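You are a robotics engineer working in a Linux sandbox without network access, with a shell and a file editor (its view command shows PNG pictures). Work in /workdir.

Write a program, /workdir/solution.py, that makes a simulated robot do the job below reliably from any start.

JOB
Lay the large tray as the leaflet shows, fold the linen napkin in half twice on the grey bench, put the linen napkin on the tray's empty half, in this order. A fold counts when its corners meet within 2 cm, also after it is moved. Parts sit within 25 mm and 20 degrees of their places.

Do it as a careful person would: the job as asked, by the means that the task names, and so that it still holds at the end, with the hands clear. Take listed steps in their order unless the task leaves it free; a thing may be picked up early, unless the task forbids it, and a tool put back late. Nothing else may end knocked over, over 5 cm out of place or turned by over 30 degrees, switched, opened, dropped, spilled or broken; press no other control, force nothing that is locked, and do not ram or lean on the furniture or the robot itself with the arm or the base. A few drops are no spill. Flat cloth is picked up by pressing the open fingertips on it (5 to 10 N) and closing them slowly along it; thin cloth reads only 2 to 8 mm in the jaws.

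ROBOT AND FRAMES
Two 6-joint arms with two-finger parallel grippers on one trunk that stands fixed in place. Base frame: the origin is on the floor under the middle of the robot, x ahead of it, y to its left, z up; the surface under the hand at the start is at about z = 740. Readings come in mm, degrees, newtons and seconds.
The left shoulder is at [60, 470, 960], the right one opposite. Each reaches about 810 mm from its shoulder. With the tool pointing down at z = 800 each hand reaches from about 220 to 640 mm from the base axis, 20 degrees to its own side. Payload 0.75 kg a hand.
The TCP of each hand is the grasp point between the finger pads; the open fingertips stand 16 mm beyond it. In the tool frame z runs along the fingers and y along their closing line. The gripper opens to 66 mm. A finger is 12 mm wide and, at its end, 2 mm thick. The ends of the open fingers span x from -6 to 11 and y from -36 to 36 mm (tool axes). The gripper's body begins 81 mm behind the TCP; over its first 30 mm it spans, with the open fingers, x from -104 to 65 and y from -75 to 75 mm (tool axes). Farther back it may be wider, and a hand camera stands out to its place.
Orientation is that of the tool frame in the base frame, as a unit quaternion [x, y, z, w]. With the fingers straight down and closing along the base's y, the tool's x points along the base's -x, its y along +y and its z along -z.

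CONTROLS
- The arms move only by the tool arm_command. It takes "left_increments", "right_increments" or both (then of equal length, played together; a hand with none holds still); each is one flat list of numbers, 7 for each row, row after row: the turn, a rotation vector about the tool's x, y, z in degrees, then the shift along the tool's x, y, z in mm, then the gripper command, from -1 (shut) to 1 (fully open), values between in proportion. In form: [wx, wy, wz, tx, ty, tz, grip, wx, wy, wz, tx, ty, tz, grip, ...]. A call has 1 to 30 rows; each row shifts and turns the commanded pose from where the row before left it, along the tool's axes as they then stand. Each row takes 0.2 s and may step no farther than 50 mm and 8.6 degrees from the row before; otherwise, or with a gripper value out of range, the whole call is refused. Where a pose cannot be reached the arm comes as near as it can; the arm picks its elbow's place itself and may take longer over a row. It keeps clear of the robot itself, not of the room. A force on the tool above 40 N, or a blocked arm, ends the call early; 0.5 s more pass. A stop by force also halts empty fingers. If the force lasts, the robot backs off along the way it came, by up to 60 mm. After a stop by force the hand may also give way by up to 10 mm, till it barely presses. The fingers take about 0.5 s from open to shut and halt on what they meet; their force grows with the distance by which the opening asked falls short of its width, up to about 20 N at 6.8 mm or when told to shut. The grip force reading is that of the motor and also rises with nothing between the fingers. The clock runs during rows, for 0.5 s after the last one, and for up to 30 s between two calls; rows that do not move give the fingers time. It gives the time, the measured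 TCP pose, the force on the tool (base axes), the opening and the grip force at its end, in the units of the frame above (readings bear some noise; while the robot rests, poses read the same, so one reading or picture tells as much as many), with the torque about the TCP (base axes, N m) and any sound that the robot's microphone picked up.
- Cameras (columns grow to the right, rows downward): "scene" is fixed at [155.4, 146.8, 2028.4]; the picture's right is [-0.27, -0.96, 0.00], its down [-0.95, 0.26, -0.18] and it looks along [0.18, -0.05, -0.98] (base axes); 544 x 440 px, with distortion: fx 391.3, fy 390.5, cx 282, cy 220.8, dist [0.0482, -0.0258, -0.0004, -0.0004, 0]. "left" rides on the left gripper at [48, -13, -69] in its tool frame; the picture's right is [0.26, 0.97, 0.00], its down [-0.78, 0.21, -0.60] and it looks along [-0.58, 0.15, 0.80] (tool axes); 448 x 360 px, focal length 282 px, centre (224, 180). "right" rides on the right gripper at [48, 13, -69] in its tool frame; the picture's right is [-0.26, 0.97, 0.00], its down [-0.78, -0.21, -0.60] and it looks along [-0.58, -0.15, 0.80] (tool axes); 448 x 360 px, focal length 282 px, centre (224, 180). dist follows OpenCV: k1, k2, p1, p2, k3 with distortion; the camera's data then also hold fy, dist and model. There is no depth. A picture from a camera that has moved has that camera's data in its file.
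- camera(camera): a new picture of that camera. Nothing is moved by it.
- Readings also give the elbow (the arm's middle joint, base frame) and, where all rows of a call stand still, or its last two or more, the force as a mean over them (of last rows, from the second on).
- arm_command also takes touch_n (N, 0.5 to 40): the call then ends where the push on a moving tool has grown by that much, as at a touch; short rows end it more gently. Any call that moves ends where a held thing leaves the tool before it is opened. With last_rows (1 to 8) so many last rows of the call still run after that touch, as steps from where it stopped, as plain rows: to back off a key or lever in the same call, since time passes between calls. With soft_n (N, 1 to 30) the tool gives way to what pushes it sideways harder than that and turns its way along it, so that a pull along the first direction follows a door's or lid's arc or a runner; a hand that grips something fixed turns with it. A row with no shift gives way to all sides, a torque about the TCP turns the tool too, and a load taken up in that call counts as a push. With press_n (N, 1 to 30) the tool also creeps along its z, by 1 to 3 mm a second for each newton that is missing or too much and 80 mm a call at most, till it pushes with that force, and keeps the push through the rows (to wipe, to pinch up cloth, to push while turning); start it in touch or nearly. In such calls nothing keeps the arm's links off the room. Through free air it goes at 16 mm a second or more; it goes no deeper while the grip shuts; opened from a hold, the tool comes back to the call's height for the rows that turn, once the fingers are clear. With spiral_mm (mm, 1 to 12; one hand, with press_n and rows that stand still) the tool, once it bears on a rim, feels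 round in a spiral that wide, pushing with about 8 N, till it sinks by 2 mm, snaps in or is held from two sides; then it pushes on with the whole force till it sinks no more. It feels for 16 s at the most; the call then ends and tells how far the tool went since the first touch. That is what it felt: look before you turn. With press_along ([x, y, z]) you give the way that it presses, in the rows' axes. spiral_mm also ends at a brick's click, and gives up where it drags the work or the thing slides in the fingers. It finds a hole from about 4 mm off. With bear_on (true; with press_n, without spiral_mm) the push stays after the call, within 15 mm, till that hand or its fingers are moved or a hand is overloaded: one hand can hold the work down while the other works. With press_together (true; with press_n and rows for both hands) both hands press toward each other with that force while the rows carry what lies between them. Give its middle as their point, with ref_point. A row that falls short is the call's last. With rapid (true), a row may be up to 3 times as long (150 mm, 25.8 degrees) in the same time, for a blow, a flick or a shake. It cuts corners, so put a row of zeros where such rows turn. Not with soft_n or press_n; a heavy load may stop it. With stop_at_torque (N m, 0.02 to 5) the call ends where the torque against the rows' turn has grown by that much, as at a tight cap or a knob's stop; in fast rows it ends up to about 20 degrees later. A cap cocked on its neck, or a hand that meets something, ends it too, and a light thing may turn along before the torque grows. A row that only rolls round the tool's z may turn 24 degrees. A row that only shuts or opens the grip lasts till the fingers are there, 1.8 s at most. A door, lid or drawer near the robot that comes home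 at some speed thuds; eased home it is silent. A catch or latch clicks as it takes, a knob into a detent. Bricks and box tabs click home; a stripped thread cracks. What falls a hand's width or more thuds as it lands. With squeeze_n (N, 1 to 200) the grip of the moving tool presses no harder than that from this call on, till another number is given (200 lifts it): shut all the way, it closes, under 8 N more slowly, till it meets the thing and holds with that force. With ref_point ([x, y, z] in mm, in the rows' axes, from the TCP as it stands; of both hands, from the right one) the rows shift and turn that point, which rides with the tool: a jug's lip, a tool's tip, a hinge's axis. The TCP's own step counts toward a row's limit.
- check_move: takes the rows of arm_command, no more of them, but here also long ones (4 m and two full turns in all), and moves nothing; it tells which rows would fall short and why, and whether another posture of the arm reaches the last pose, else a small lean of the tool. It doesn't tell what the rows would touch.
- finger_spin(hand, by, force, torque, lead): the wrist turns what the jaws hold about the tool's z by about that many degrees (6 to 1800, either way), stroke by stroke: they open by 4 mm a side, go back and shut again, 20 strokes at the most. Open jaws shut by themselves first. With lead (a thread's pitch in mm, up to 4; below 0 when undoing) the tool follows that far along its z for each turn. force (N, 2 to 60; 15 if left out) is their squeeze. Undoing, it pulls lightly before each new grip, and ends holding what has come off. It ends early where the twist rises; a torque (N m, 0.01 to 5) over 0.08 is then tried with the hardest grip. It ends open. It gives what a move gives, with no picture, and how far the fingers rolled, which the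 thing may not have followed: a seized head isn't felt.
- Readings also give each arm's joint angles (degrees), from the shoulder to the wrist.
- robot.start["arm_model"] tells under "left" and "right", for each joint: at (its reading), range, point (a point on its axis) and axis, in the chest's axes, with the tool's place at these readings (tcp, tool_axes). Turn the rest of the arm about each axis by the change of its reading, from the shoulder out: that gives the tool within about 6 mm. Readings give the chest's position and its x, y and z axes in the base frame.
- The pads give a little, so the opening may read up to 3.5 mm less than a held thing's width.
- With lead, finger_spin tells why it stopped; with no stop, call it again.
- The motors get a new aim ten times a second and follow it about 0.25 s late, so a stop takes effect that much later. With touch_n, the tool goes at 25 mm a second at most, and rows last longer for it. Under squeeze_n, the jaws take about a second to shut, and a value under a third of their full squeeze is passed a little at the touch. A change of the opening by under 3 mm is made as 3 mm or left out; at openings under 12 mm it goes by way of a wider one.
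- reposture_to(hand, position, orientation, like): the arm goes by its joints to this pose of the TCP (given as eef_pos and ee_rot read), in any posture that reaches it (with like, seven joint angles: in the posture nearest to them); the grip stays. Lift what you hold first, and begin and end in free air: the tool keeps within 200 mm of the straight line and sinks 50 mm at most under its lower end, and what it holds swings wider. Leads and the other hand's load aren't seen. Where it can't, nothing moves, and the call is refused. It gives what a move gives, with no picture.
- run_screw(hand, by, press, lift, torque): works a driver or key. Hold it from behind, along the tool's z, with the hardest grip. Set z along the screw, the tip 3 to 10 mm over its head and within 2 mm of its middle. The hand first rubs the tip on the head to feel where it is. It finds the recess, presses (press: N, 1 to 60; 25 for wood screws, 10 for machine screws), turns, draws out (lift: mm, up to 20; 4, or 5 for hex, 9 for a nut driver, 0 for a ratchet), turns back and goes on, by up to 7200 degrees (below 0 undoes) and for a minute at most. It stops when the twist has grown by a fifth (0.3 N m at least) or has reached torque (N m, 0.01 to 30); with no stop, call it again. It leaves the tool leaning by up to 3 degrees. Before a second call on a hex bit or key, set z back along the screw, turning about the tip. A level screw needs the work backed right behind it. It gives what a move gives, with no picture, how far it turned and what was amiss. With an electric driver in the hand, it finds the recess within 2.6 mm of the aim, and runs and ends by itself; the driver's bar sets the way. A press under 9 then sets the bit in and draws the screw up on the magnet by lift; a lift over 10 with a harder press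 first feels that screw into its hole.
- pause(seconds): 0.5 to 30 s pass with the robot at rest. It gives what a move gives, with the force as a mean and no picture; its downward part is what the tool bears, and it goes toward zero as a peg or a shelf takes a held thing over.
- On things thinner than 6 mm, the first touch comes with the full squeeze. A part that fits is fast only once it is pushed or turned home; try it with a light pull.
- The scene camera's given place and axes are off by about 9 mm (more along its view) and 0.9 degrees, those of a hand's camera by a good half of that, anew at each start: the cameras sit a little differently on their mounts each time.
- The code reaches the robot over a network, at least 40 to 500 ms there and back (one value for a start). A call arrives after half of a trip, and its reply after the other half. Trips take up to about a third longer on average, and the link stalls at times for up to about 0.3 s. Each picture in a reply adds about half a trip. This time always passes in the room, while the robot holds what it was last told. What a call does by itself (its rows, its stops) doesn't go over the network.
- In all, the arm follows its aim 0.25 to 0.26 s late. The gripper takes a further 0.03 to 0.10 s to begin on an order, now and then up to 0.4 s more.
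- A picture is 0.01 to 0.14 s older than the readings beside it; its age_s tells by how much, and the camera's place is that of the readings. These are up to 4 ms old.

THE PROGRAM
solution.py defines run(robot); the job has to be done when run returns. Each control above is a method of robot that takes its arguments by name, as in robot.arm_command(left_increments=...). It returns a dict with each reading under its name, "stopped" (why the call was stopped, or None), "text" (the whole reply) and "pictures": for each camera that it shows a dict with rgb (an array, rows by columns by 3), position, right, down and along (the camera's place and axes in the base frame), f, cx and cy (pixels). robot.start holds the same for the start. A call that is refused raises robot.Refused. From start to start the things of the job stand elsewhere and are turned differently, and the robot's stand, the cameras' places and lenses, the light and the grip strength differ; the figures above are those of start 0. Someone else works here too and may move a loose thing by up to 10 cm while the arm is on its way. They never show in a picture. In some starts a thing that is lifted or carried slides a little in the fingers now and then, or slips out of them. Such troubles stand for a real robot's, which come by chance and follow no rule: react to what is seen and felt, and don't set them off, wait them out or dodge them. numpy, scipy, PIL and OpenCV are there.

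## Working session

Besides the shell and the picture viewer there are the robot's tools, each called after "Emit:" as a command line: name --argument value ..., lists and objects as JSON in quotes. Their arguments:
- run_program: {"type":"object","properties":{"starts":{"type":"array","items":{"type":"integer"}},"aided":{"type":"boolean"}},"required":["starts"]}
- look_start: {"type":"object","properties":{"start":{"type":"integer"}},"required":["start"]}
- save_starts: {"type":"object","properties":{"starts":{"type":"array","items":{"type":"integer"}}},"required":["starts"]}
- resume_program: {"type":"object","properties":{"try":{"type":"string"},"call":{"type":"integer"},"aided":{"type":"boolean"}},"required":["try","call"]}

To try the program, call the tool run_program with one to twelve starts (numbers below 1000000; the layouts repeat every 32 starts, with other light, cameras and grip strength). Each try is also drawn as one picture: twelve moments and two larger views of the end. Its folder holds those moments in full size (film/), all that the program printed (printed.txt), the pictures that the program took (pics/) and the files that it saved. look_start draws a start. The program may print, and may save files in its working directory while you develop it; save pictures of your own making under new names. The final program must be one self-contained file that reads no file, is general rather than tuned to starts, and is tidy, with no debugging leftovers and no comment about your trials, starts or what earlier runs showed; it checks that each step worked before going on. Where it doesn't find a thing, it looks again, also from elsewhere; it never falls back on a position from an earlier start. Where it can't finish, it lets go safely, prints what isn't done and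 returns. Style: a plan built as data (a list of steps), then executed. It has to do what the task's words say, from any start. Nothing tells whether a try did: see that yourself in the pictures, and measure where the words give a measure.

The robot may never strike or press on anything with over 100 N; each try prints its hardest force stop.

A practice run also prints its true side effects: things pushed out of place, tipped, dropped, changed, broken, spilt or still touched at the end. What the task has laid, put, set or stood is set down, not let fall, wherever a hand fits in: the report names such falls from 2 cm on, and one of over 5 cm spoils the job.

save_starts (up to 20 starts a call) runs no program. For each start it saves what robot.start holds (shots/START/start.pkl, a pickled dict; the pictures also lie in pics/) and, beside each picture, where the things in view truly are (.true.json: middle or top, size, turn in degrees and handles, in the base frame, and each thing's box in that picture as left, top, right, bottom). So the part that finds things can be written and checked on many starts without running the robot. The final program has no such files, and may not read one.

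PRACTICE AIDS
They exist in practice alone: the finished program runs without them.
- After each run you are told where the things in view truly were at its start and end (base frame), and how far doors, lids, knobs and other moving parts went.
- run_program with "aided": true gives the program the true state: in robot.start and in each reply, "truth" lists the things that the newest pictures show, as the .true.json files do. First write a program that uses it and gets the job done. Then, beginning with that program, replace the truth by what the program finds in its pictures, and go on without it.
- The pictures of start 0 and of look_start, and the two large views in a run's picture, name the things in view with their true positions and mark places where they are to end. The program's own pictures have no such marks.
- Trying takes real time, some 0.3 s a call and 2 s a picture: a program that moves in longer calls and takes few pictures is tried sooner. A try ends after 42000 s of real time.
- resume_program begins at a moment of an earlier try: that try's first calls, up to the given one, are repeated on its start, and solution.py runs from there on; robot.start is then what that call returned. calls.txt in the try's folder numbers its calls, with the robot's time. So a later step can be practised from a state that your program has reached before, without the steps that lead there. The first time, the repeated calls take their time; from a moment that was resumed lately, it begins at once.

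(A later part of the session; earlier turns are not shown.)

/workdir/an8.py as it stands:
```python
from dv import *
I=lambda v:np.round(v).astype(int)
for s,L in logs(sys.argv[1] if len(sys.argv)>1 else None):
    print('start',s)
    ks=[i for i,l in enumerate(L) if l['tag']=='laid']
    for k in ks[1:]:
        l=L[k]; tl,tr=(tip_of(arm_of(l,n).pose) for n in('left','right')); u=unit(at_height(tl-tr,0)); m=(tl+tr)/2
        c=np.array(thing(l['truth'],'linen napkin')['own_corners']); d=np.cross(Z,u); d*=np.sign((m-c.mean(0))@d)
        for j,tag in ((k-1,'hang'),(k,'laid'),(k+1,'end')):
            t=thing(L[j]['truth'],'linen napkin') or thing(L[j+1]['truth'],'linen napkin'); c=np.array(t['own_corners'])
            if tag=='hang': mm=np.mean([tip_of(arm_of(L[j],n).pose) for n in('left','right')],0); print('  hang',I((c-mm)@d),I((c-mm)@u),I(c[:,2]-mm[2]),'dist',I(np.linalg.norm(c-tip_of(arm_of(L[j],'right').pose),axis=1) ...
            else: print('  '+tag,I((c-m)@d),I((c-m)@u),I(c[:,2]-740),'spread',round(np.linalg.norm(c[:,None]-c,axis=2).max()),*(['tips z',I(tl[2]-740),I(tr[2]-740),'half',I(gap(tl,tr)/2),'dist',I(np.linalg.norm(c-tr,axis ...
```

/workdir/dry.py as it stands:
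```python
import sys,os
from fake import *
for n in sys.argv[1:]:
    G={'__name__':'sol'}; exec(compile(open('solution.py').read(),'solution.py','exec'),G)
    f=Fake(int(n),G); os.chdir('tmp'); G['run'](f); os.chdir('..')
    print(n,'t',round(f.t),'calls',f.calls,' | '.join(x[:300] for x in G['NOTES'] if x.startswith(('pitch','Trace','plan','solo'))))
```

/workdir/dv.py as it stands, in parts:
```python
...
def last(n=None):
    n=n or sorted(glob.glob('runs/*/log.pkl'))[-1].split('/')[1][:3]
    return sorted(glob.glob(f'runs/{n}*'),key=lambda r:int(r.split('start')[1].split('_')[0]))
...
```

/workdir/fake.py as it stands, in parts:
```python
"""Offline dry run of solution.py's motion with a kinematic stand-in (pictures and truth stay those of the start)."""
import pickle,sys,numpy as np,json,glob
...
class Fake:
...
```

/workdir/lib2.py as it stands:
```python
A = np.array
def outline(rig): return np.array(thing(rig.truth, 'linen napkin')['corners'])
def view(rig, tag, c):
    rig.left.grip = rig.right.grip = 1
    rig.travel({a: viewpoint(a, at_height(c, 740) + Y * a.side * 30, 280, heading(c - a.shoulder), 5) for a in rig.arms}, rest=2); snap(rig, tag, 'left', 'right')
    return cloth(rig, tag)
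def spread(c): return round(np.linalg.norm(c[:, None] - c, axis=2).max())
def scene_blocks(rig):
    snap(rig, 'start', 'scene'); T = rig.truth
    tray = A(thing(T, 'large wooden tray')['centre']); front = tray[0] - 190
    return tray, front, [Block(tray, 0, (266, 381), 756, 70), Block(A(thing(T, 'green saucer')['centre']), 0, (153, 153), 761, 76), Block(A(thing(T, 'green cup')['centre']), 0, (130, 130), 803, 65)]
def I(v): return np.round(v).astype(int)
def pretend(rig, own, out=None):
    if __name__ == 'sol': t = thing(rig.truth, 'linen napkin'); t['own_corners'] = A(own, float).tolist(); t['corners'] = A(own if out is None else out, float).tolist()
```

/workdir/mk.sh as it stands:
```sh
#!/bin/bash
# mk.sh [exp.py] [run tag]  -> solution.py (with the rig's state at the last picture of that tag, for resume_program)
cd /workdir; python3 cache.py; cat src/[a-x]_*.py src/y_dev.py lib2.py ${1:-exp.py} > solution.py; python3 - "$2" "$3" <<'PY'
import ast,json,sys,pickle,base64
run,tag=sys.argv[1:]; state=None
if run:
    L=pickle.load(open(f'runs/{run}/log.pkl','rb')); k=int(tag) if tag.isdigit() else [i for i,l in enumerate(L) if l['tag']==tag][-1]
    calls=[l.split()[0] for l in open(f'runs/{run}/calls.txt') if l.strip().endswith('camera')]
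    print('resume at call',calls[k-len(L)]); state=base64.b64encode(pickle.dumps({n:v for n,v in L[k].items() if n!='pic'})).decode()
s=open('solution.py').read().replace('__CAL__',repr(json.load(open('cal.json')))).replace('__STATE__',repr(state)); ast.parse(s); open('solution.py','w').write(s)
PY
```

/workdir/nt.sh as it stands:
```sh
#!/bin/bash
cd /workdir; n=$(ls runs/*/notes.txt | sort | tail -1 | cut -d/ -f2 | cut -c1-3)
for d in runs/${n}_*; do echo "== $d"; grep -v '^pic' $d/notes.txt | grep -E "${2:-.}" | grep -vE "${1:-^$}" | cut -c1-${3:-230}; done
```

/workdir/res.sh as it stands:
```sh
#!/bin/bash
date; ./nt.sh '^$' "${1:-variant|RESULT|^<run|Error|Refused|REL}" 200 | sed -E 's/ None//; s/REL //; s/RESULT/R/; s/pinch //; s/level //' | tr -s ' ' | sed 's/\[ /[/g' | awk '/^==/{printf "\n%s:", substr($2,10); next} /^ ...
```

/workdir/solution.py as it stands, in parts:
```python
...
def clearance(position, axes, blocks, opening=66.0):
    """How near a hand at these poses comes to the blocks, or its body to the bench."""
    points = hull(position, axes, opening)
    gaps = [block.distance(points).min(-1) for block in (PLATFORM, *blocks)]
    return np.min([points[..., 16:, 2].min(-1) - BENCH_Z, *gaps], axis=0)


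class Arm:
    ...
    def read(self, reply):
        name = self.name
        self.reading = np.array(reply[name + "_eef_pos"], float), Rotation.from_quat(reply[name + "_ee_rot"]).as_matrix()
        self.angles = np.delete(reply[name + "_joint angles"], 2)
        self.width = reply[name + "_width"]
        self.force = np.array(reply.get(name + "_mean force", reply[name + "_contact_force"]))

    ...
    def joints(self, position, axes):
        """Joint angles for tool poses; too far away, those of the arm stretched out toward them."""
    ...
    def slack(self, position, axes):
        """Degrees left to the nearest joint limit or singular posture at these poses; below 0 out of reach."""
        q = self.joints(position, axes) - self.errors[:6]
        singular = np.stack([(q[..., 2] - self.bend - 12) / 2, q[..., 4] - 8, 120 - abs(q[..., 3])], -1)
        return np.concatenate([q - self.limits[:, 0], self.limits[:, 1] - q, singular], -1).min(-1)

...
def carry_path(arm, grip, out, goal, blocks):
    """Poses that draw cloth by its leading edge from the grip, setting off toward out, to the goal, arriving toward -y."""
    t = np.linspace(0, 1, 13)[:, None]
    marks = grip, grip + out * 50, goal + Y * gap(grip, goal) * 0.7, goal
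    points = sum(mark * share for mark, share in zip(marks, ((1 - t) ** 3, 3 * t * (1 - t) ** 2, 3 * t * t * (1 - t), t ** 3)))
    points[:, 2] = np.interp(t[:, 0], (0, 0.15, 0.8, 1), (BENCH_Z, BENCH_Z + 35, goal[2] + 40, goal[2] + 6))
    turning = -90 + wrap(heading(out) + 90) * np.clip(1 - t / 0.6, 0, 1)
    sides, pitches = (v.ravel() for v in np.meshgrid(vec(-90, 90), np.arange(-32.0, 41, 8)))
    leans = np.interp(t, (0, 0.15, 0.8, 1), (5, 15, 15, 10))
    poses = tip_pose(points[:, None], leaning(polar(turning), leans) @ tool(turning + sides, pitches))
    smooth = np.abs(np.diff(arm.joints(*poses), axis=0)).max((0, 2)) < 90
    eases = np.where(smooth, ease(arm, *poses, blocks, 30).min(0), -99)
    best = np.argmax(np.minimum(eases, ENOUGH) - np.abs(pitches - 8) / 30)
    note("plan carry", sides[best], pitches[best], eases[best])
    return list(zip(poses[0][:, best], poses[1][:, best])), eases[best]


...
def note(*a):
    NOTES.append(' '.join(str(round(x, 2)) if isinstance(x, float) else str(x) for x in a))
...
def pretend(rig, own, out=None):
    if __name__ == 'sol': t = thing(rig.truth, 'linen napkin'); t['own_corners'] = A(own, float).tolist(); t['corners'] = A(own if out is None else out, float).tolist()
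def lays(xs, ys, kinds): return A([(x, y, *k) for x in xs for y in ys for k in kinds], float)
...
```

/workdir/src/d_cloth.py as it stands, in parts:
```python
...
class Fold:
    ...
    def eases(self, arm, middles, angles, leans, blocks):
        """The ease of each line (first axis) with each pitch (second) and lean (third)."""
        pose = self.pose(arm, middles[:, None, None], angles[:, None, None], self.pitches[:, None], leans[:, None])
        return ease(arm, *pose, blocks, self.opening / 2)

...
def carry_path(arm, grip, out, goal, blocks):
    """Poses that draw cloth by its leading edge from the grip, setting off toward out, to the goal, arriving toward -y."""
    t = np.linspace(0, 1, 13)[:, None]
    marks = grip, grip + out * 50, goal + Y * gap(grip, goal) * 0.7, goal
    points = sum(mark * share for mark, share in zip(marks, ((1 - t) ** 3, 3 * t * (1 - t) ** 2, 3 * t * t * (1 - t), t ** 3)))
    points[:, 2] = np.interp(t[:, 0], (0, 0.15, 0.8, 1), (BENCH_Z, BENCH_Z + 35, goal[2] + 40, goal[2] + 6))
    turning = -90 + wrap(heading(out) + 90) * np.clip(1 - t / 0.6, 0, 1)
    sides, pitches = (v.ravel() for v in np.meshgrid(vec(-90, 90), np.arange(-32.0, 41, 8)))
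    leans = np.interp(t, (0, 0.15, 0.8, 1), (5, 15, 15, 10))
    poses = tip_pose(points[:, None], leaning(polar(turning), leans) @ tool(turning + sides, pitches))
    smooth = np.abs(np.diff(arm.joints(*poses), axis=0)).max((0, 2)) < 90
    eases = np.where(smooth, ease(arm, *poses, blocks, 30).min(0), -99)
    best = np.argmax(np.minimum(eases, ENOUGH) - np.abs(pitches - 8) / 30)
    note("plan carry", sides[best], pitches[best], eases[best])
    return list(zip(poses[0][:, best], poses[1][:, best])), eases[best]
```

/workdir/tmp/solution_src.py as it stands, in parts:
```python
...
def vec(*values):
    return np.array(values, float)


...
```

```bash
cd /workdir && cat fake.py | head -60; python3 - <<'E'
import sys,os
from fake import *
for n in (43,32):
    src=open('solution.py').read().replace('    note("plan carry", sides','    print(np.round(poses[0][:,best]).tolist()); print(arm.slack(poses[0][:,best],poses[1][:,best]), clearance(poses[0][:,best],poses[1][:,best],blocks,30), arm.joints(poses[0][:,best],poses[1][:,best]), arm.limits)\n    note("plan carry", sides')
    G={'__name__':'sol'}; exec(compile(src,'solution.py','exec'),G)
    f=Fake(int(n),G); os.chdir('tmp'); G['run'](f); os.chdir('..')
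E
```

```text
"""Offline dry run of solution.py's motion with a kinematic stand-in (pictures and truth stay those of the start)."""
import pickle,sys,numpy as np,json,glob
from scipy.spatial.transform import Rotation as R
import os
def truth(n):
    T={}
    for f in sorted(glob.glob('/workdir/shots/*/**/*.true.json',recursive=True)):
        if int(f.split('/')[3])%32==n%32:
            j=json.load(open(f))
            for t in (j if isinstance(j,list) else j['things']): T.setdefault(t['name'],t)
    return T
class Fake:
    class Refused(Exception): pass
    def __init__(s,n,G):
        s.start=pickle.load(open(f'shots/{n}/start.pkl','rb')); s.start['truth']=list(truth(n).values()); s.G=G; s.t=0; s.calls=0; s.told=set()
        s.arms={k:G['Arm'](k,s.start) for k in ('left','right')}; s.p={k:a.reading for k,a in s.arms.items()}; s.grip={k:1 for k in s.arms}
    def reply(s):
        r=dict(stopped=None,time_s=s.t,text='')
        for k,a in s.arms.items():
            q=a.joints(*s.p[k]); r.update({k+'_eef_pos':s.p[k][0],k+'_ee_rot':R.from_matrix(s.p[k][1]).as_quat(),k+'_joint angles':np.insert(q,2,0),k+'_width':max(1.6,(s.grip[k]+1)*33),k+'_contact_force':[0,0,0],k+'_finger_force':0})
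        return r
    def arm_command(s,**kw):
        s.calls+=1
        for k,a in s.arms.items():
            rows=np.reshape(kw.get(k+'_increments',[]),(-1,7))
            for r in rows:
                assert np.linalg.norm(r[:3])<=8.6 and np.linalg.norm(r[3:6])<=50,r
                p,m=s.p[k]; q0=a.joints(p,m); s.p[k]=p+m@r[3:6],m@R.from_rotvec(np.radians(r[:3])).as_matrix(); s.grip[k]=r[6]
                sl=a.slack(*s.p[k]); dq=np.abs(a.joints(*s.p[k])-q0).max()
                if (sl<-1 or dq>40) and s.calls not in s.told: s.told.add(s.calls); print('call',s.calls,k,'slack %.1f dq %.0f'%(sl,dq),np.round(s.p[k][0]))
        s.t+=0.5+0.2*max(len(kw.get(k+'_increments',[]))//7 for k in s.arms)
        return s.reply()
    def camera(s,camera): return dict(pictures={camera:s.start['pictures'][camera]},truth=s.start['truth'])
[[411.0, 99.0, 758.0], [423.0, 93.0, 777.0], [430.0, 81.0, 793.0], [432.0, 66.0, 795.0], [431.0, 46.0, 796.0], [427.0, 20.0, 798.0], [422.0, -11.0, 800.0], [415.0, -47.0, 801.0], [409.0, -89.0, 803.0], [403.0, -137.0, 805.0], [398.0, -192.0, 800.0], [395.0, -253.0, 786.0], [394.0, -321.0, 772.0]]
[-8.8 -7.3 -6.2 -6.   6.1 15.6 22.8 29.2 28.7 24.6 20.9 17.3 14.2] [ 67.6  76.6  89.1  97.3  99.  100.7 102.3 104.  105.7 107.3 103.4  90.8  78.2] [[ 56.2  79.2  11.2   7.3  83.6 -18.9]
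 [ 53.7  77.7  11.2  11.8  85.1 -10.5]
 [ 51.6  76.6  11.2  15.3  84.7  -1.9]
 [ 51.1  76.4  11.2  13.8  82.5   7.8]
 [ 50.6  64.3  35.1  12.6  68.7  15. ]
 [ 50.1  54.7  53.9  11.2  57.7  23.4]
 [ 49.4  47.3  68.3   9.2  49.3  32.9]
 [ 48.4  40.6  81.    6.5  42.2  43.1]
 [ 45.8  34.7  92.    7.5  37.2  41.5]
 [ 41.8  29.  102.3  10.4  33.1  34.9]
 [ 36.5  24.5 111.7  13.1  29.5  26.9]
 [ 29.8  22.2 119.7  14.7  25.8  18.1]
 [ 20.5  21.1 126.   16.9  22.7   6.2]] [[-175.  175.]
 [-104.   70.]
 [   2.  178.]
 [-175.  175.]
 [-105.  126.]
 [-175.  175.]]
CRASH (traceback.format_exc()); print('CRASH', traceback.format_exc()[-300:])
         ^^^^^^^^^^^
  File "solution.py", line 763, in run
    r.grip = w / 33 - 1; rig.travel({l: (vec(400, 330, 960), tool(-60)), r: (path[0][0] + Z * 70, path[0][1])})
              ^^^^^^^^^^^^^^^^^^^^^^
sol.Trouble: carry

[[410.0, 77.0, 758.0], [422.0, 70.0, 778.0], [428.0, 59.0, 793.0], [430.0, 42.0, 795.0], [429.0, 21.0, 797.0], [425.0, -6.0, 798.0], [419.0, -38.0, 800.0], [413.0, -77.0, 802.0], [406.0, -122.0, 803.0], [401.0, -174.0, 805.0], [396.0, -232.0, 800.0], [392.0, -298.0, 786.0], [391.0, -371.0, 772.0]]
[-4.4 -2.2  5.7 12.6 18.7 24.5 26.8 22.  17.4 12.9  9.   5.2  2.9] [57.3 73.1 85.7 87.3 89.  90.7 92.3 94.  95.7 97.3 93.3 80.7 68. ] [[ 54.3  74.3  22.3  10.8  70.4 -22.5]
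 [ 52.1  72.1  23.4  14.1  71.2 -14. ]
 [ 50.4  64.2  36.9  17.2  64.3  -7.2]
 [ 50.3  57.3  50.5  15.3  55.2   1.8]
 [ 50.2  51.2  62.3  12.4  47.3  12. ]
 [ 50.   45.4  73.3   8.5  40.4  23.7]
 [ 49.6  39.9  83.8   3.3  34.6  36.8]
 [ 48.7  34.5  93.9  -3.4  29.9  51.4]
 [ 45.7  29.  104.   -3.1  25.2  50.4]
 [ 40.8  23.5 113.9   1.3  20.8  41.8]
 [ 34.2  19.3 122.9   7.9  16.8  29. ]
 [ 25.4  17.6 130.3  16.4  13.   11.8]
 [ 13.3  17.5 135.4  32.   10.7 -15.9]] [[-175.  175.]
 [-104.   70.]
 [   2.  178.]
 [-175.  175.]
 [-105.  126.]
 [-175.  175.]]
CRASH (traceback.format_exc()); print('CRASH', traceback.format_exc()[-300:])
         ^^^^^^^^^^^
  File "solution.py", line 763, in run
    r.grip = w / 33 - 1; rig.travel({l: (vec(400, 330, 960), tool(-60)), r: (path[0][0] + Z * 70, path[0][1])})
              ^^^^^^^^^^^^^^^^^^^^^^
sol.Trouble: carry
```

```bash
cd /workdir && python3 - <<'E'
s=open('src/d_cloth.py').read()
s=s.replace("""    sides, pitches = (v.ravel() for v in np.meshgrid(vec(-90, 90), np.arange(-32.0, 41, 8)))
""","""    sides, first, last = (v.ravel() for v in np.meshgrid(vec(-90, 90), *[np.arange(-32.0, 41, 8)] * 2))
    pitches = first + (last - first) * t
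""").replace("np.abs(pitches - 8) / 30)\n    note(\"plan carry\", sides[best], pitches[best], eases[best])","np.abs(pitches - 8).mean(0) / 30)\n    note(\"plan carry\", sides[best], first[best], last[best], eases[best])")
open('src/d_cloth.py','w').write(s)
E
./mk.sh && python3 dry.py 0 1 32 33 64 65 11 43 | cut -c1-400
```

```text
0 t 90 calls 41 plan [390. 120. 740.] 15.0 -1.0 [  4. -30. -20.] [  4. -30.  10.] ease 7.58 7.58 | plan [380.  60. 740.] 75.0 1.0 [32. 30. 30.] [32. 30. 30.] ease 7.58 18.81 | plan carry 90.0 24.0 0.0 13.3
1 t 91 calls 41 plan [405. 100. 740.] 25.0 -1.0 [ -4. -30. -20.] [ 12. -30. -10.] ease 5.49 5.49 | plan [425.  40. 740.] 75.0 1.0 [32. 30. 20.] [32. 30. 30.] ease 5.7 19.09 | plan carry 90.0 24.0 0.0 10.23
32 t 92 calls 41 plan [390. 120. 740.] 15.0 -1.0 [  4. -30. -20.] [  4. -30.  10.] ease 7.58 7.58 | plan [395.  80. 740.] 75.0 1.0 [32. 30. 30.] [32. 30. 30.] ease 7.58 17.3 | plan carry 90.0 32.0 0.0 11.93
33 t 92 calls 41 plan [405. 100. 740.] 25.0 -1.0 [  0. -30. -10.] [ 12. -30. -10.] ease 5.38 5.38 | plan [440. -20. 740.] 90.0 1.0 [32. 30. 20.] [32. 30. 20.] ease 5.89 17.94 | plan carry 90.0 24.0 0.0 13.32
64 t 92 calls 41 plan [405. 120. 740.] 15.0 -1.0 [ -4. -30. -20.] [ 12. -30.  10.] ease 7.58 7.58 | plan [380.  60. 740.] 75.0 1.0 [32. 30. 30.] [32. 30. 30.] ease 7.58 18.62 | plan carry 90.0 24.0 0.0 13.39
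65 t 90 calls 41 plan [405. 100. 740.] 25.0 -1.0 [ -4. -30. -20.] [ 12. -30. -10.] ease 5.52 5.52 | plan [425.  60. 740.] 75.0 1.0 [32. 30. 20.] [32. 30. 30.] ease 5.88 16.42 | plan carry 90.0 32.0 0.0 11.22
11 t 88 calls 41 plan [390. 100. 740.] 15.0 -1.0 [ -4. -30. -20.] [  0. -30.  10.] ease 9.0 11.49 | plan [395.  40. 740.] 75.0 1.0 [32. 30. 20.] [32. 30. 30.] ease 9.0 19.49 | plan carry 90.0 16.0 8.0 9.7
43 t 92 calls 41 plan [390. 100. 740.] 15.0 -1.0 [ -4. -30. -20.] [  0. -30.  10.] ease 9.0 11.49 | plan [395. 100. 740.] 75.0 1.0 [32. 30. 30.] [32. 30. 30.] ease 9.0 14.45 | plan carry 90.0 40.0 -8.0 10.14
```

Emit:
run_program --starts '[0,1,32,33,64,65,96,97,128,129,11,43]' --aided true

```text
start 0: the program ran to its end; ended at 123 s after 59 calls; force stops 0; side effects: none; picture: runs/027_start0/film.png
truly, at the start (base frame, mm): green saucer middle [326.0, 265.0, 751.0], turned -85.0 degrees; green cup middle [639.0, 252.0, 771.0], turned 117.0 degrees; sugar sachet middle [566.0, -303.0, 781.0], turned -78.0 degrees; linen napkin middle [400.0, -50.0, 740.0], its own corners [[255.0, 85.0, 740.0], [265.0, -195.0, 740.0], [545.0, -185.0, 740.0], [535.0, 95.0, 740.0]], 100% lying open; grey bench top [560.0, -150.0, 740.0], turned -90.0 degrees; tray's empty half top [390.0, -332.0, 748.0], turned -90.0 degrees; microwave timer dial middle [550.0, 827.0, 1007.0], turned to 0.0 degrees (shut 0.0, open 300.0); large wooden tray middle [390.0, -415.0, 748.0], turned -90.0 degrees; sugar holder middle [566.0, -303.0, 752.0], turned -78.0 degrees; leaflet middle [737.0, -483.0, 873.0], turned -98.0 degrees
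truly, at the end (base frame, mm): green saucer middle [326.0, 265.0, 751.0], turned -85.0 degrees; green cup middle [639.0, 252.0, 771.0], turned 117.0 degrees; sugar sachet middle [566.0, -303.0, 781.0], turned -78.0 degrees; linen napkin middle [381.0, -295.0, 757.0], its own corners [[353.0, -239.0, 740.0], [407.0, -186.0, 761.0], [282.0, -283.0, 753.0], [287.0, -275.0, 754.0]], 28% lying open; grey bench top [560.0, -150.0, 740.0], turned -90.0 degrees; tray's empty half top [390.0, -332.0, 748.0], turned -90.0 degrees; large wooden tray middle [390.0, -415.0, 748.0], turned -90.0 degrees; sugar holder middle [566.0, -303.0, 752.0], turned -78.0 degrees
truly, parts that move: microwave timer dial turns from 0 (shut) to 300 (open) degrees: 0 at the start, 0 to 0 on the way, 0 at the end

start 1: the program ran to its end; ended at 114 s after 55 calls; force stops 0; side effects: none; picture: runs/027_start1/film.png
truly, at the start (base frame, mm): green saucer middle [337.0, 254.0, 751.0], turned -117.0 degrees; green cup middle [594.0, 213.0, 771.0], turned 32.0 degrees; sugar sachet middle [635.0, -357.0, 781.0], turned -95.0 degrees; linen napkin middle [450.0, -50.0, 740.0], its own corners [[305.0, 85.0, 740.0], [315.0, -195.0, 740.0], [595.0, -185.0, 740.0], [585.0, 95.0, 740.0]], 100% lying open; grey bench top [610.0, -150.0, 740.0], turned -90.0 degrees; tray's empty half top [440.0, -332.0, 748.0], turned -90.0 degrees; microwave timer dial middle [600.0, 827.0, 1007.0], turned to 0.0 degrees (shut 0.0, open 300.0); microwave power dial middle [600.0, 827.0, 1104.0], turned to 180.0 degrees (shut 0.0, open 180.0); large wooden tray middle [440.0, -415.0, 748.0], turned -90.0 degrees; sugar holder middle [635.0, -357.0, 752.0], turned -95.0 degrees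; leaflet middle [806.0, -377.0, 873.0], turned -96.0 degrees
truly, at the end (base frame, mm): green saucer middle [337.0, 254.0, 751.0], turned -117.0 degrees; green cup middle [594.0, 213.0, 771.0], turned 32.0 degrees; sugar sachet middle [635.0, -357.0, 781.0], turned -95.0 degrees; linen napkin middle [426.0, -335.0, 752.0], its own corners [[340.0, -302.0, 748.0], [341.0, -300.0, 748.0], [341.0, -312.0, 750.0], [349.0, -296.0, 748.0]], 20% lying open; grey bench top [610.0, -150.0, 740.0], turned -90.0 degrees; tray's empty half top [440.0, -332.0, 748.0], turned -90.0 degrees; large wooden tray middle [440.0, -415.0, 748.0], turned -90.0 degrees; sugar holder middle [635.0, -357.0, 752.0], turned -95.0 degrees
truly, parts that move: microwave timer dial turns from 0 (shut) to 300 (open) degrees: 0 at the start, 0 to 0 on the way, 0 at the end; microwave power dial turns from 0 (shut) to 180 (open) degrees: 180 at the start, 180 to 180 on the way, 180 at the end

start 32: the program ran to its end; ended at 21 s after 12 calls; force stops 0; side effects: linen napkin is still touched; picture: runs/027_start32/film.png
truly, at the start (base frame, mm): green saucer middle [326.0, 265.0, 751.0], turned -85.0 degrees; green cup middle [639.0, 252.0, 771.0], turned 117.0 degrees; sugar sachet middle [566.0, -303.0, 781.0], turned -78.0 degrees; linen napkin middle [400.0, -50.0, 740.0], its own corners [[255.0, 85.0, 740.0], [265.0, -195.0, 740.0], [545.0, -185.0, 740.0], [535.0, 95.0, 740.0]], 100% lying open; grey bench top [560.0, -150.0, 740.0], turned -90.0 degrees; tray's empty half top [390.0, -332.0, 748.0], turned -90.0 degrees; microwave timer dial middle [550.0, 827.0, 1007.0], turned to 0.0 degrees (shut 0.0, open 300.0); large wooden tray middle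 [390.0, -415.0, 748.0], turned -90.0 degrees; microwave power dial middle [550.0, 827.0, 1104.0], turned to 180.0 degrees (shut 0.0, open 180.0); sugar holder middle [566.0, -303.0, 752.0], turned -78.0 degrees; leaflet middle [737.0, -483.0, 873.0], turned -98.0 degrees
truly, at the end (base frame, mm): green saucer middle [326.0, 265.0, 751.0], turned -85.0 degrees; green cup middle [639.0, 252.0, 771.0], turned 117.0 degrees; sugar sachet middle [566.0, -303.0, 781.0], turned -78.0 degrees; linen napkin middle [401.0, -50.0, 741.0], its own corners [[279.0, 87.0, 740.0], [290.0, -192.0, 751.0], [518.0, -189.0, 740.0], [517.0, 91.0, 740.0]], 85% lying open; grey bench top [560.0, -150.0, 740.0], turned -90.0 degrees; sugar holder middle [566.0, -303.0, 752.0], turned -78.0 degrees; large wooden tray middle [390.0, -415.0, 748.0], turned -90.0 degrees
truly, parts that move: microwave timer dial turns from 0 (shut) to 300 (open) degrees: 0 at the start, 0 to 0 on the way, 0 at the end; microwave power dial turns from 0 (shut) to 180 (open) degrees: 180 at the start, 180 to 180 on the way, 180 at the end
CRASH Traceback (most recent call last):
  File "solution.py", line 677, in run
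    try: main(robot)
         ~~~~^^^^^^^
  File "solution.py", line 742, in run
    if len(held) < 2: raise Trouble('missed')
                      ^^^^^^^^^^^^^^^^^^^^^^^
<run_path>.Trouble: missed

start 33: the program ran to its end; ended at 114 s after 56 calls; force stops 0; side effects: none; picture: runs/027_start33/film.png
truly, at the start (base frame, mm): green saucer middle [337.0, 254.0, 751.0], turned -117.0 degrees; green cup middle [594.0, 213.0, 771.0], turned 32.0 degrees; sugar sachet middle [635.0, -357.0, 781.0], turned -95.0 degrees; linen napkin middle [450.0, -50.0, 740.0], its own corners [[305.0, 85.0, 740.0], [315.0, -195.0, 740.0], [595.0, -185.0, 740.0], [585.0, 95.0, 740.0]], 100% lying open; grey bench top [610.0, -150.0, 740.0], turned -90.0 degrees; tray's empty half top [440.0, -332.0, 748.0], turned -90.0 degrees; large wooden tray middle [440.0, -415.0, 748.0], turned -90.0 degrees; sugar holder middle [635.0, -357.0, 752.0], turned -95.0 degrees; leaflet middle [806.0, -377.0, 873.0], turned -96.0 degrees
truly, at the end (base frame, mm): green saucer middle [337.0, 254.0, 751.0], turned -117.0 degrees; green cup middle [594.0, 213.0, 771.0], turned 32.0 degrees; sugar sachet middle [635.0, -357.0, 781.0], turned -95.0 degrees; linen napkin middle [443.0, -337.0, 754.0], its own corners [[393.0, -261.0, 748.0], [381.0, -265.0, 748.0], [362.0, -291.0, 753.0], [374.0, -291.0, 748.0]], 21% lying open; grey bench top [610.0, -150.0, 740.0], turned -90.0 degrees; tray's empty half top [440.0, -332.0, 748.0], turned -90.0 degrees; large wooden tray middle [440.0, -415.0, 748.0], turned -90.0 degrees; sugar holder middle [635.0, -357.0, 752.0], turned -95.0 degrees

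start 64: the program ran to its end; ended at 114 s after 55 calls; force stops 0; side effects: none; picture: runs/027_start64/film.png
truly, at the start (base frame, mm): green saucer middle [326.0, 265.0, 751.0], turned -85.0 degrees; green cup middle [639.0, 252.0, 771.0], turned 117.0 degrees; sugar sachet middle [566.0, -303.0, 781.0], turned -78.0 degrees; linen napkin middle [400.0, -50.0, 740.0], its own corners [[255.0, 85.0, 740.0], [265.0, -195.0, 740.0], [545.0, -185.0, 740.0], [535.0, 95.0, 740.0]], 100% lying open; grey bench top [560.0, -150.0, 740.0], turned -90.0 degrees; tray's empty half top [390.0, -332.0, 748.0], turned -90.0 degrees; microwave timer dial middle [550.0, 827.0, 1007.0], turned to 0.0 degrees (shut 0.0, open 300.0); large wooden tray middle [390.0, -415.0, 748.0], turned -90.0 degrees
truly, at the end (base frame, mm): green saucer middle [326.0, 265.0, 751.0], turned -85.0 degrees; green cup middle [639.0, 252.0, 771.0], turned 117.0 degrees; sugar sachet middle [566.0, -303.0, 781.0], turned -78.0 degrees; linen napkin middle [387.0, -350.0, 753.0], its own corners [[309.0, -312.0, 750.0], [311.0, -298.0, 749.0], [296.0, -328.0, 752.0], [312.0, -317.0, 748.0]], 20% lying open; grey bench top [560.0, -150.0, 740.0], turned -90.0 degrees; tray's empty half top [390.0, -332.0, 748.0], turned -90.0 degrees; large wooden tray middle [390.0, -415.0, 748.0], turned -90.0 degrees; sugar holder middle [566.0, -303.0, 752.0], turned -78.0 degrees
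truly, parts that move: microwave timer dial turns from 0 (shut) to 300 (open) degrees: 0 at the start, 0 to 0 on the way, 0 at the end

start 65: the program ran to its end; ended at 98 s after 55 calls; force stops 0; side effects: none; picture: runs/027_start65/film.png
truly, at the start (base frame, mm): green saucer middle [337.0, 254.0, 751.0], turned -117.0 degrees; green cup middle [594.0, 213.0, 771.0], turned 32.0 degrees; sugar sachet middle [635.0, -357.0, 781.0], turned -95.0 degrees; linen napkin middle [450.0, -50.0, 740.0], its own corners [[305.0, 85.0, 740.0], [315.0, -195.0, 740.0], [595.0, -185.0, 740.0], [585.0, 95.0, 740.0]], 100% lying open; grey bench top [610.0, -150.0, 740.0], turned -90.0 degrees; tray's empty half top [440.0, -332.0, 748.0], turned -90.0 degrees; large wooden tray middle [440.0, -415.0, 748.0], turned -90.0 degrees; sugar holder middle [635.0, -357.0, 752.0], turned -95.0 degrees
truly, at the end (base frame, mm): green saucer middle [337.0, 254.0, 751.0], turned -117.0 degrees; green cup middle [594.0, 213.0, 771.0], turned 32.0 degrees; sugar sachet middle [635.0, -357.0, 781.0], turned -95.0 degrees; linen napkin middle [426.0, -338.0, 752.0], its own corners [[345.0, -301.0, 749.0], [347.0, -288.0, 748.0], [342.0, -297.0, 750.0], [350.0, -307.0, 748.0]], 20% lying open; grey bench top [610.0, -150.0, 740.0], turned -90.0 degrees; tray's empty half top [440.0, -332.0, 748.0], turned -90.0 degrees; large wooden tray middle [440.0, -415.0, 748.0], turned -90.0 degrees; sugar holder middle [635.0, -357.0, 752.0], turned -95.0 degrees

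start 96: the program ran to its end; ended at 136 s after 55 calls; force stops 0; side effects: none; picture: runs/027_start96/film.png
truly, at the start (base frame, mm): green saucer middle [326.0, 265.0, 751.0], turned -85.0 degrees; green cup middle [639.0, 252.0, 771.0], turned 117.0 degrees; sugar sachet middle [566.0, -303.0, 781.0], turned -78.0 degrees; linen napkin middle [400.0, -50.0, 740.0], its own corners [[255.0, 85.0, 740.0], [265.0, -195.0, 740.0], [545.0, -185.0, 740.0], [535.0, 95.0, 740.0]], 100% lying open; grey bench top [560.0, -150.0, 740.0], turned -90.0 degrees; tray's empty half top [390.0, -332.0, 748.0], turned -90.0 degrees; large wooden tray middle [390.0, -415.0, 748.0], turned -90.0 degrees; sugar holder middle [566.0, -303.0, 752.0], turned -78.0 degrees
truly, at the end (base frame, mm): green saucer middle [326.0, 265.0, 751.0], turned -85.0 degrees; green cup middle [639.0, 252.0, 771.0], turned 117.0 degrees; sugar sachet middle [566.0, -303.0, 781.0], turned -78.0 degrees; linen napkin middle [375.0, -338.0, 752.0], its own corners [[302.0, -287.0, 748.0], [294.0, -308.0, 749.0], [286.0, -308.0, 749.0], [295.0, -299.0, 748.0]], 19% lying open; grey bench top [560.0, -150.0, 740.0], turned -90.0 degrees; tray's empty half top [390.0, -332.0, 748.0], turned -90.0 degrees; large wooden tray middle [390.0, -415.0, 748.0], turned -90.0 degrees; sugar holder middle [566.0, -303.0, 752.0], turned -78.0 degrees

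start 97: the program ran to its end; ended at 101 s after 56 calls; force stops 0; side effects: none; picture: runs/027_start97/film.png
truly, at the start (base frame, mm): green saucer middle [337.0, 254.0, 751.0], turned -117.0 degrees; green cup middle [594.0, 213.0, 771.0], turned 32.0 degrees; sugar sachet middle [635.0, -357.0, 781.0], turned -95.0 degrees; linen napkin middle [450.0, -50.0, 740.0], its own corners [[305.0, 85.0, 740.0], [315.0, -195.0, 740.0], [595.0, -185.0, 740.0], [585.0, 95.0, 740.0]], 100% lying open; grey bench top [610.0, -150.0, 740.0], turned -90.0 degrees; tray's empty half top [440.0, -332.0, 748.0], turned -90.0 degrees
truly, at the end (base frame, mm): green saucer middle [337.0, 254.0, 751.0], turned -117.0 degrees; green cup middle [594.0, 213.0, 771.0], turned 32.0 degrees; sugar sachet middle [635.0, -357.0, 781.0], turned -95.0 degrees; linen napkin middle [433.0, -335.0, 752.0], its own corners [[355.0, -290.0, 749.0], [355.0, -296.0, 749.0], [349.0, -300.0, 749.0], [355.0, -297.0, 748.0]], 19% lying open; grey bench top [610.0, -150.0, 740.0], turned -90.0 degrees; tray's empty half top [440.0, -332.0, 748.0], turned -90.0 degrees; large wooden tray middle [440.0, -415.0, 748.0], turned -90.0 degrees; sugar holder middle [635.0, -357.0, 752.0], turned -95.0 degrees

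start 128: the program ran to its end; ended at 107 s after 56 calls; force stops 0; side effects: none; picture: runs/027_start128/film.png
truly, at the start (base frame, mm): green saucer middle [326.0, 265.0, 751.0], turned -85.0 degrees; green cup middle [639.0, 252.0, 771.0], turned 117.0 degrees; sugar sachet middle [566.0, -303.0, 781.0], turned -78.0 degrees; linen napkin middle [400.0, -50.0, 740.0], its own corners [[255.0, 85.0, 740.0], [265.0, -195.0, 740.0], [545.0, -185.0, 740.0], [535.0, 95.0, 740.0]], 100% lying open; grey bench top [560.0, -150.0, 740.0], turned -90.0 degrees; tray's empty half top [390.0, -332.0, 748.0], turned -90.0 degrees; large wooden tray middle [390.0, -415.0, 748.0], turned -90.0 degrees
truly, at the end (base frame, mm): green saucer middle [326.0, 265.0, 751.0], turned -85.0 degrees; green cup middle [639.0, 252.0, 771.0], turned 117.0 degrees; sugar sachet middle [566.0, -303.0, 781.0], turned -78.0 degrees; linen napkin middle [387.0, -328.0, 753.0], its own corners [[306.0, -284.0, 750.0], [321.0, -274.0, 750.0], [312.0, -282.0, 750.0], [315.0, -279.0, 748.0]], 18% lying open; grey bench top [560.0, -150.0, 740.0], turned -90.0 degrees; tray's empty half top [390.0, -332.0, 748.0], turned -90.0 degrees; large wooden tray middle [390.0, -415.0, 748.0], turned -90.0 degrees; sugar holder middle [566.0, -303.0, 752.0], turned -78.0 degrees

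start 129: the program ran to its end; ended at 100 s after 57 calls; force stops 1, the hardest at 50 N; side effects: none; picture: runs/027_start129/film.png
truly, at the start (base frame, mm): green saucer middle [337.0, 254.0, 751.0], turned -117.0 degrees; green cup middle [594.0, 213.0, 771.0], turned 32.0 degrees; sugar sachet middle [635.0, -357.0, 781.0], turned -95.0 degrees; linen napkin middle [450.0, -50.0, 740.0], its own corners [[305.0, 85.0, 740.0], [315.0, -195.0, 740.0], [595.0, -185.0, 740.0], [585.0, 95.0, 740.0]], 100% lying open; grey bench top [610.0, -150.0, 740.0], turned -90.0 degrees; tray's empty half top [440.0, -332.0, 748.0], turned -90.0 degrees; large wooden tray middle [440.0, -415.0, 748.0], turned -90.0 degrees; sugar holder middle [635.0, -357.0, 752.0], turned -95.0 degrees
truly, at the end (base frame, mm): green saucer middle [337.0, 254.0, 751.0], turned -117.0 degrees; green cup middle [594.0, 213.0, 771.0], turned 32.0 degrees; sugar sachet middle [635.0, -357.0, 781.0], turned -95.0 degrees; linen napkin middle [434.0, 54.0, 743.0], its own corners [[585.0, 57.0, 740.0], [355.0, -71.0, 740.0], [350.0, -65.0, 741.0], [578.0, 65.0, 741.0]], 44% lying open; grey bench top [610.0, -150.0, 740.0], turned -90.0 degrees; tray's empty half top [440.0, -332.0, 748.0], turned -90.0 degrees; large wooden tray middle [440.0, -415.0, 748.0], turned -90.0 degrees; sugar holder middle [635.0, -357.0, 752.0], turned -95.0 degrees

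start 11: the program ran to its end; ended at 111 s after 55 calls; force stops 0; side effects: none; picture: runs/027_start11/film.png
truly, at the start (base frame, mm): green saucer middle [400.0, 396.0, 751.0], turned -84.0 degrees; green cup middle [582.0, 274.0, 771.0], turned -81.0 degrees; sugar sachet middle [566.0, -218.0, 781.0], turned -94.0 degrees; linen napkin middle [386.0, 16.0, 740.0], its own corners [[239.0, 148.0, 740.0], [254.0, -131.0, 740.0], [533.0, -116.0, 740.0], [518.0, 163.0, 740.0]], 100% lying open; grey bench top [560.0, -100.0, 740.0], turned -90.0 degrees; tray's empty half top [390.0, -282.0, 748.0], turned -90.0 degrees; sugar holder middle [566.0, -218.0, 752.0], turned -94.0 degrees; large wooden tray middle [390.0, -365.0, 748.0], turned -90.0 degrees; leaflet middle [733.0, -239.0, 873.0], turned -95.0 degrees
truly, at the end (base frame, mm): green saucer middle [400.0, 396.0, 751.0], turned -84.0 degrees; green cup middle [582.0, 274.0, 771.0], turned -81.0 degrees; sugar sachet middle [566.0, -218.0, 781.0], turned -94.0 degrees; linen napkin middle [376.0, -280.0, 753.0], its own corners [[291.0, -245.0, 749.0], [299.0, -244.0, 750.0], [287.0, -273.0, 749.0], [290.0, -253.0, 748.0]], 19% lying open; grey bench top [560.0, -100.0, 740.0], turned -90.0 degrees; tray's empty half top [390.0, -282.0, 748.0], turned -90.0 degrees; large wooden tray middle [390.0, -365.0, 748.0], turned -90.0 degrees; sugar holder middle [566.0, -218.0, 752.0], turned -94.0 degrees; leaflet middle [733.0, -239.0, 873.0], turned -95.0 degrees

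start 43: the program ran to its end; ended at 109 s after 55 calls; force stops 0; side effects: none; picture: runs/027_start43/film.png
truly, at the start (base frame, mm): green saucer middle [400.0, 396.0, 751.0], turned -84.0 degrees; green cup middle [582.0, 274.0, 771.0], turned -81.0 degrees; sugar sachet middle [566.0, -218.0, 781.0], turned -94.0 degrees; linen napkin middle [386.0, 16.0, 740.0], its own corners [[239.0, 148.0, 740.0], [254.0, -131.0, 740.0], [533.0, -116.0, 740.0], [518.0, 163.0, 740.0]], 100% lying open; grey bench top [560.0, -100.0, 740.0], turned -90.0 degrees; tray's empty half top [390.0, -282.0, 748.0], turned -90.0 degrees; sugar holder middle [566.0, -218.0, 752.0], turned -94.0 degrees; large wooden tray middle [390.0, -365.0, 748.0], turned -90.0 degrees; leaflet middle [733.0, -239.0, 873.0], turned -95.0 degrees
truly, at the end (base frame, mm): green saucer middle [400.0, 396.0, 751.0], turned -84.0 degrees; green cup middle [582.0, 274.0, 771.0], turned -81.0 degrees; sugar sachet middle [566.0, -218.0, 781.0], turned -94.0 degrees; linen napkin middle [360.0, -289.0, 752.0], its own corners [[274.0, -258.0, 750.0], [275.0, -265.0, 749.0], [276.0, -262.0, 750.0], [278.0, -268.0, 748.0]], 18% lying open; grey bench top [560.0, -100.0, 740.0], turned -90.0 degrees; tray's empty half top [390.0, -282.0, 748.0], turned -90.0 degrees; large wooden tray middle [390.0, -365.0, 748.0], turned -90.0 degrees; sugar holder middle [566.0, -218.0, 752.0], turned -94.0 degrees; leaflet middle [733.0, -239.0, 873.0], turned -95.0 degrees
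```

```bash
cd /workdir && ./res.sh; python3 an8.py 027
```

```text
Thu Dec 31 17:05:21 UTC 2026

start0: variant 40 46 85 1 9; l 0.2 -0.2 shift 2.6 2.9 z 1.0 F 18 w 6.7; r 0.2 -0.4 shift 2.1 1.3 z 0.2 F 16 w 1.9; asym1 -4 3; up 1.6 1.6; widths 1.6 1.9;
  R1 [6 7] width 118 length [280 280] 0.46; l -0.0 -0.6 shift 0.1 2.8 z 2.8 F 19 w 4.2; r -0.1 -0.3 shift -0.2 1.7 z 1.8 F 17 w 3.8; asym2 1 5; up 1.9 1.6; widths 1.9 1.6;
  R2 157 0.27; r -4.8 -5.3 shift 2.1 1.2 z 2.4 F 3 w 1.6; carried 159 1.6;
  R3 158 [-9 37 9] 0.28;
start1: variant 36 46 85 4 13; l 0.1 -0.2 shift 1.2 -0.4 z -0.6 F 13 w 1.5; r -0.1 -0.2 shift 0.3 0.1 z 0.2 F 16 w 1.7; asym1 -10 0; up 1.5 1.7; widths 1.5 1.7;
  R1 [8 4] width 122 length [281 280] 0.47; l -0.1 0.2 shift 1.0 2.8 z 1.8 F 18 w 2.2; r -0.0 0.2 shift 2.0 1.1 z 2.2 F 18 w 2.0; asym2 -2 -1; up 2.2 2.0; widths 2.2 2.0;
  R2 8 0.21; r -4.8 -5.2 shift 1.5 -0.4 z 2.7 F 11 w 5.0; carried 14 2.0;
  R3 18 [-14 -3 4] 0.2;
start11: variant 40 60 115 4 9; l -0.2 0.0 shift -0.4 0.6 z 0.1 F 20 w 1.5; r 0.2 0.0 shift 0.8 -0.9 z 1.3 F 18 w 1.5; asym1 4 0; up 1.5 1.5; widths 1.5 1.5;
  R1 [2 5] width 124 length [280 280] 0.46; l 0.2 0.1 shift 1.1 0.2 z 2.4 F 19 w 2.3; r 0.0 0.0 shift 1.0 3.0 z 3.6 F 18 w 1.9; asym2 -4 0; up 2.3 1.9; widths 2.3 1.9;
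  R2 20 0.2; r -4.9 -4.8 shift -0.8 -0.1 z 3.8 F 10 w 2.3; carried 33 1.9;
  R3 31 [-14 2 5] 0.19;
start128: variant 40 60 85 1 9; l 0.0 -0.1 shift 0.5 2.3 z 0.0 F 17 w 1.6; r 0.1 -0.1 shift 0.7 1.0 z -0.7 F 12 w 1.6; asym1 -1 -1; up 1.6 1.6; widths 1.6 1.6;
  R1 [6 6] width 120 length [280 280] 0.45; l 0.0 -0.2 shift 2.2 1.5 z 2.0 F 18 w 2.2; r 0.2 -0.3 shift 1.8 3.3 z 1.0 F 17 w 2.0; asym2 -9 3; up 2.2 2.0; widths 2.2 2.0;
  R2 27 0.19; r -5.0 -5.2 shift -0.5 -0.3 z 1.0 F 6 w 2.0; carried 19 2.0;
  R3 18 [-3 4 5] 0.18;
start129: variant 44 60 85 4 13; l -0.1 -0.2 shift -1.8 -2.0 z -0.9 F 17 w 1.5; r 0.1 -0.2 shift 0.7 -0.2 z -0.6 F 9 w 1.8; asym1 2 1; up 1.5 1.8; widths 1.5 1.8;
  R1 [11 9] width 118 length [280 280] 0.46; l -0.2 -0.4 shift -0.4 -15.7 z 0.4 F 29 w 35.8 stopped in row 6 (left hand): the force on the tool passed its limit at 50 N (the readings are from after the stop); the commanded pose i; r -0.0 0.0 shift -0.6 -2.4 z 0.9 F 18 w 34.2 stopped in row 6 (left hand): the force on the tool passed its limit at 50 N (the readings are from after the stop); the commanded pose is ; asym2 2 -4; up 0.0 0.0; widths 0.0 0.0;
  R2 265 0.44; r -5.1 -4.9 shift 1.0 6.2 z 1.9 F 8 w 0.0; carried 265 0.0;
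  R3 265 [-6 386 -5] 0.44;
start32: variant 40 46 115 4 9; l 0.1 -0.1 shift 0.7 2.0 z 0.3 F 17 w 0.0; r -0.0 -0.1 shift 0.7 -1.1 z -0.1 F 19 w 1.5; asym1 2 0; <run_path>.Trouble: missed;
start33: variant 44 46 115 1 13; l -0.2 -0.4 shift 0.9 0.6 z -0.5 F 16 w 1.6; r -0.2 0.3 shift 0.3 2.1 z -0.9 F 18 w 1.7; asym1 -2 3; up 1.6 1.6; widths 1.6 1.6;
  R1 [13 5] width 118 length [280 280] 0.46; l 0.1 0.1 shift 0.5 0.4 z 1.7 F 18 w 3.4; r 0.0 -0.1 shift 0.7 -1.8 z 1.0 F 14 w 1.7; asym2 -9 1; up 3.1 1.7; widths 3.1 1.7;
  R2 41 0.22; r -5.0 -5.5 shift -0.0 -1.9 z 1.0 F 1 w 2.0; carried 43 2.0;
  R3 43 [3 -5 6] 0.21;
start43: variant 36 60 115 1 13; l 0.1 -0.0 shift 0.3 -0.3 z -1.4 F 14 w 1.7; r -0.1 -0.2 shift 0.2 0.1 z -0.1 F 17 w 1.7; asym1 -4 3; up 1.7 1.7; widths 1.7 1.7;
  R1 [3 4] width 122 length [280 279] 0.46; l 0.2 0.0 shift 0.9 0.4 z 0.8 F 17 w 2.2; r -0.1 -0.1 shift 0.5 2.9 z 1.9 F 16 w 2.0; asym2 13 4; up 2.2 2.0; widths 2.2 2.0;
  R2 11 0.21; r -4.8 -5.0 shift 0.6 3.3 z 3.7 F 10 w 2.2; carried 10 2.0;
  R3 11 [-30 -7 4] 0.18;
start64: variant 36 52 85 4 9; l 0.1 0.4 shift 0.4 -0.0 z -1.0 F 19 w 4.0; r 0.2 0.2 shift 2.7 2.2 z 0.1 F 13 w 1.5; asym1 -4 -1; up 1.5 1.5; widths 1.5 1.5;
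  R1 [4 3] width 129 length [280 280] 0.48; l 0.0 -0.1 shift 2.2 0.8 z 1.4 F 19 w 1.8; r -0.1 -0.0 shift 0.2 0.2 z 1.5 F 18 w 2.0; asym2 4 14; up 1.8 2.0; widths 1.8 1.8;
  R2 23 0.21; r -4.8 -5.3 shift -0.4 -0.3 z 1.4 F 5 w 2.0; carried 30 2.0;
  R3 34 [-3 -18 5] 0.2;
start65: variant 40 52 85 1 13; l -0.1 -0.0 shift 0.1 -0.1 z -1.9 F 16 w 1.5; r -0.1 0.0 shift -0.4 0.3 z -0.3 F 17 w 1.5; asym1 0 2; up 1.5 1.5; widths 1.5 1.5;
  R1 [4 2] width 123 length [280 280] 0.47; l -0.2 0.0 shift 0.4 -1.1 z 0.6 F 17 w 2.1; r -0.2 -0.2 shift 1.5 0.2 z 1.6 F 12 w 2.0; asym2 -7 -6; up 2.0 2.0; widths 2.1 2.0;
  R2 12 0.22; r -4.9 -4.8 shift 0.6 2.1 z 2.2 F 10 w 2.0; carried 18 2.0;
  R3 19 [-14 -6 4] 0.2;
start96: variant 44 52 115 1 9; l 0.1 0.1 shift 0.9 0.8 z -0.8 F 13 w 1.4; r -0.0 0.3 shift 0.2 2.5 z 1.2 F 16 w 1.8; asym1 4 -1; up 1.4 1.8; widths 1.4 1.8;
  R1 [5 6] width 121 length [280 280] 0.46; l -0.1 -0.4 shift 1.2 1.0 z 1.7 F 20 w 2.9; r 0.2 -0.3 shift 1.4 1.3 z 2.6 F 19 w 1.8; asym2 7 0; up 2.5 1.8; widths 2.5 1.8;
  R2 27 0.21; r -5.2 -4.9 shift -1.5 2.8 z 3.7 F 10 w 2.2; carried 24 1.8;
  R3 26 [-15 -6 4] 0.19;
start97: variant 40 52 115 4 13; l 0.1 -0.0 shift 0.2 -1.8 z -1.7 F 9 w 1.6; r -0.0 -0.0 shift 1.1 0.7 z -0.3 F 15 w 1.6; asym1 0 -1; up 1.6 1.6; widths 1.6 1.6;
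  R1 [2 3] width 120 length [280 280] 0.46; l 0.0 0.0 shift 0.6 0.0 z 0.4 F 17 w 2.2; r -0.1 -0.2 shift -0.1 -0.4 z 1.7 F 17 w 1.8; asym2 -2 -3; up 2.2 1.8; widths 2.2 1.8;
  R2 13 0.2; r -4.9 -5.7 shift 1.6 1.2 z 1.2 F 7 w 2.0; carried 12 2.0;
  R3 12 [-7 -3 4] 0.19;
start 0
  hang [ 59 -42 -20  26] [ 16  31 -63 -49] [-127 -127 -109 -118] dist [154 157 111 120]
  laid [ -82 -150 -106 -111] [  6  79 -69 -56] [0 6 4 0] spread 155 tips z 8 15 half 47 dist [ 99 196 108 112]
  end [ -82 -153 -103 -110] [  6  76 -73 -57] [1 5 5 0] spread 157
start 1
  hang [ 12  -4 -29  35] [-71 -64 -71 -61] [-113 -117 -102 -110] dist [115 118 108 115]
  laid [-106 -109 -103 -103] [-72 -72 -72 -65] [1 1 1 0] spread 9 tips z 12 17 half 48 dist [110 113 108 106]
  end [-105 -109 -101 -103] [-73 -71 -72 -65] [1 1 2 0] spread 8
start 11
  hang [ 14  -7 -25  17] [-61 -51 -64 -62] [-104 -104  -92 -100] dist [105 104  97 101]
  laid [ -98 -100  -90  -90] [-64 -56 -72 -69] [1 2 1 0] spread 19 tips z 8 13 half 49 dist [100 101  94  93]
  end [-97 -97 -85 -89] [-63 -57 -73 -68] [4 4 4 0] spread 20
start 32
start 33
  hang [ 35  20 -20  29] [-38 -43 -73 -57] [-128 -128 -104 -113] dist [133 130 110 117]
  laid [-128 -129 -107  -99] [-33 -47 -69 -59] [0 0 6 0] spread 42 tips z 10 14 half 46 dist [129 130 110 100]
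  end [-127 -127 -106  -99] [-32 -44 -67 -58] [0 0 5 0] spread 41
start 43
  hang [ 13 -13 -12  16] [-45 -54 -52 -46] [-115 -104 -107 -107] dist [112 102 105 104]
  laid [-106  -97 -104  -95] [-59 -66 -62 -61] [1 1 2 0] spread 11 tips z 9 18 half 47 dist [108 101 106  98]
  end [-106  -96 -100  -95] [-59 -65 -63 -62] [2 1 2 0] spread 11
start 64
  hang [ -1 -13 -11  10] [-65 -52 -64 -58] [ -94 -104  -92  -95] dist [ 95 105  94  96]
  laid [ -91 -103  -90  -85] [-62 -56 -69 -60] [1 0 2 0] spread 18 tips z 9 14 half 51 dist [ 93 104  93  87]
  end [ -91 -103  -86  -87] [-65 -60 -75 -63] [3 2 4 0] spread 23
start 65
  hang [ -8 -12 -16   3] [-61 -49 -56 -57] [-109 -119 -112 -109] dist [110 119 113 109]
  laid [-101 -111 -108  -97] [-63 -60 -66 -60] [1 1 1 0] spread 13 tips z 12 18 half 47 dist [103 113 111 100]
  end [-100 -109 -105  -97] [-64 -59 -64 -61] [1 1 2 0] spread 12
start 96
  hang [  6 -10 -18  11] [-47 -58 -66 -54] [-117 -104 -103 -110] dist [115 103 104 108]
  laid [-114 -100 -103 -102] [-48 -65 -71 -61] [0 0 0 0] spread 25 tips z 6 14 half 47 dist [115 102 106 104]
  end [-114 -100 -101 -103] [-48 -65 -71 -61] [0 0 1 0] spread 27
start 97
  hang [  1  -4 -29  16] [-57 -56 -65 -56] [-109 -105  -96 -108] dist [109 106 102 110]
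  laid [-103 -101 -101  -98] [-52 -59 -65 -54] [1 0 0 0] spread 13 tips z 11 13 half 49 dist [104 102 103  99]
  end [-103  -98  -98  -98] [-51 -57 -63 -53] [1 1 1 0] spread 13
start 128
  hang [ 8 -7 -9 23] [-74 -66 -76 -66] [-93 -95 -88 -95] dist [ 98  99  95 100]
  laid [-92 -96 -94 -69] [-72 -65 -72 -64] [1 1 1 0] spread 27 tips z 7 12 half 48 dist [96 98 98 72]
  end [-92 -96 -90 -69] [-73 -65 -75 -64] [2 1 2 0] spread 27
start 129
  hang [-320 -141 -134 -311] [  70 -116 -111   75] [-117 -117 -116 -116] dist [358 190 183 352]
  laid [-164   18   24 -155] [  65 -122 -118   70] [0 0 1 1] spread 263 tips z 9 17 half 48 dist [200  78  75 196]
  end [-165   19   25 -156] [  66 -123 -118   72] [0 0 1 1] spread 265
```

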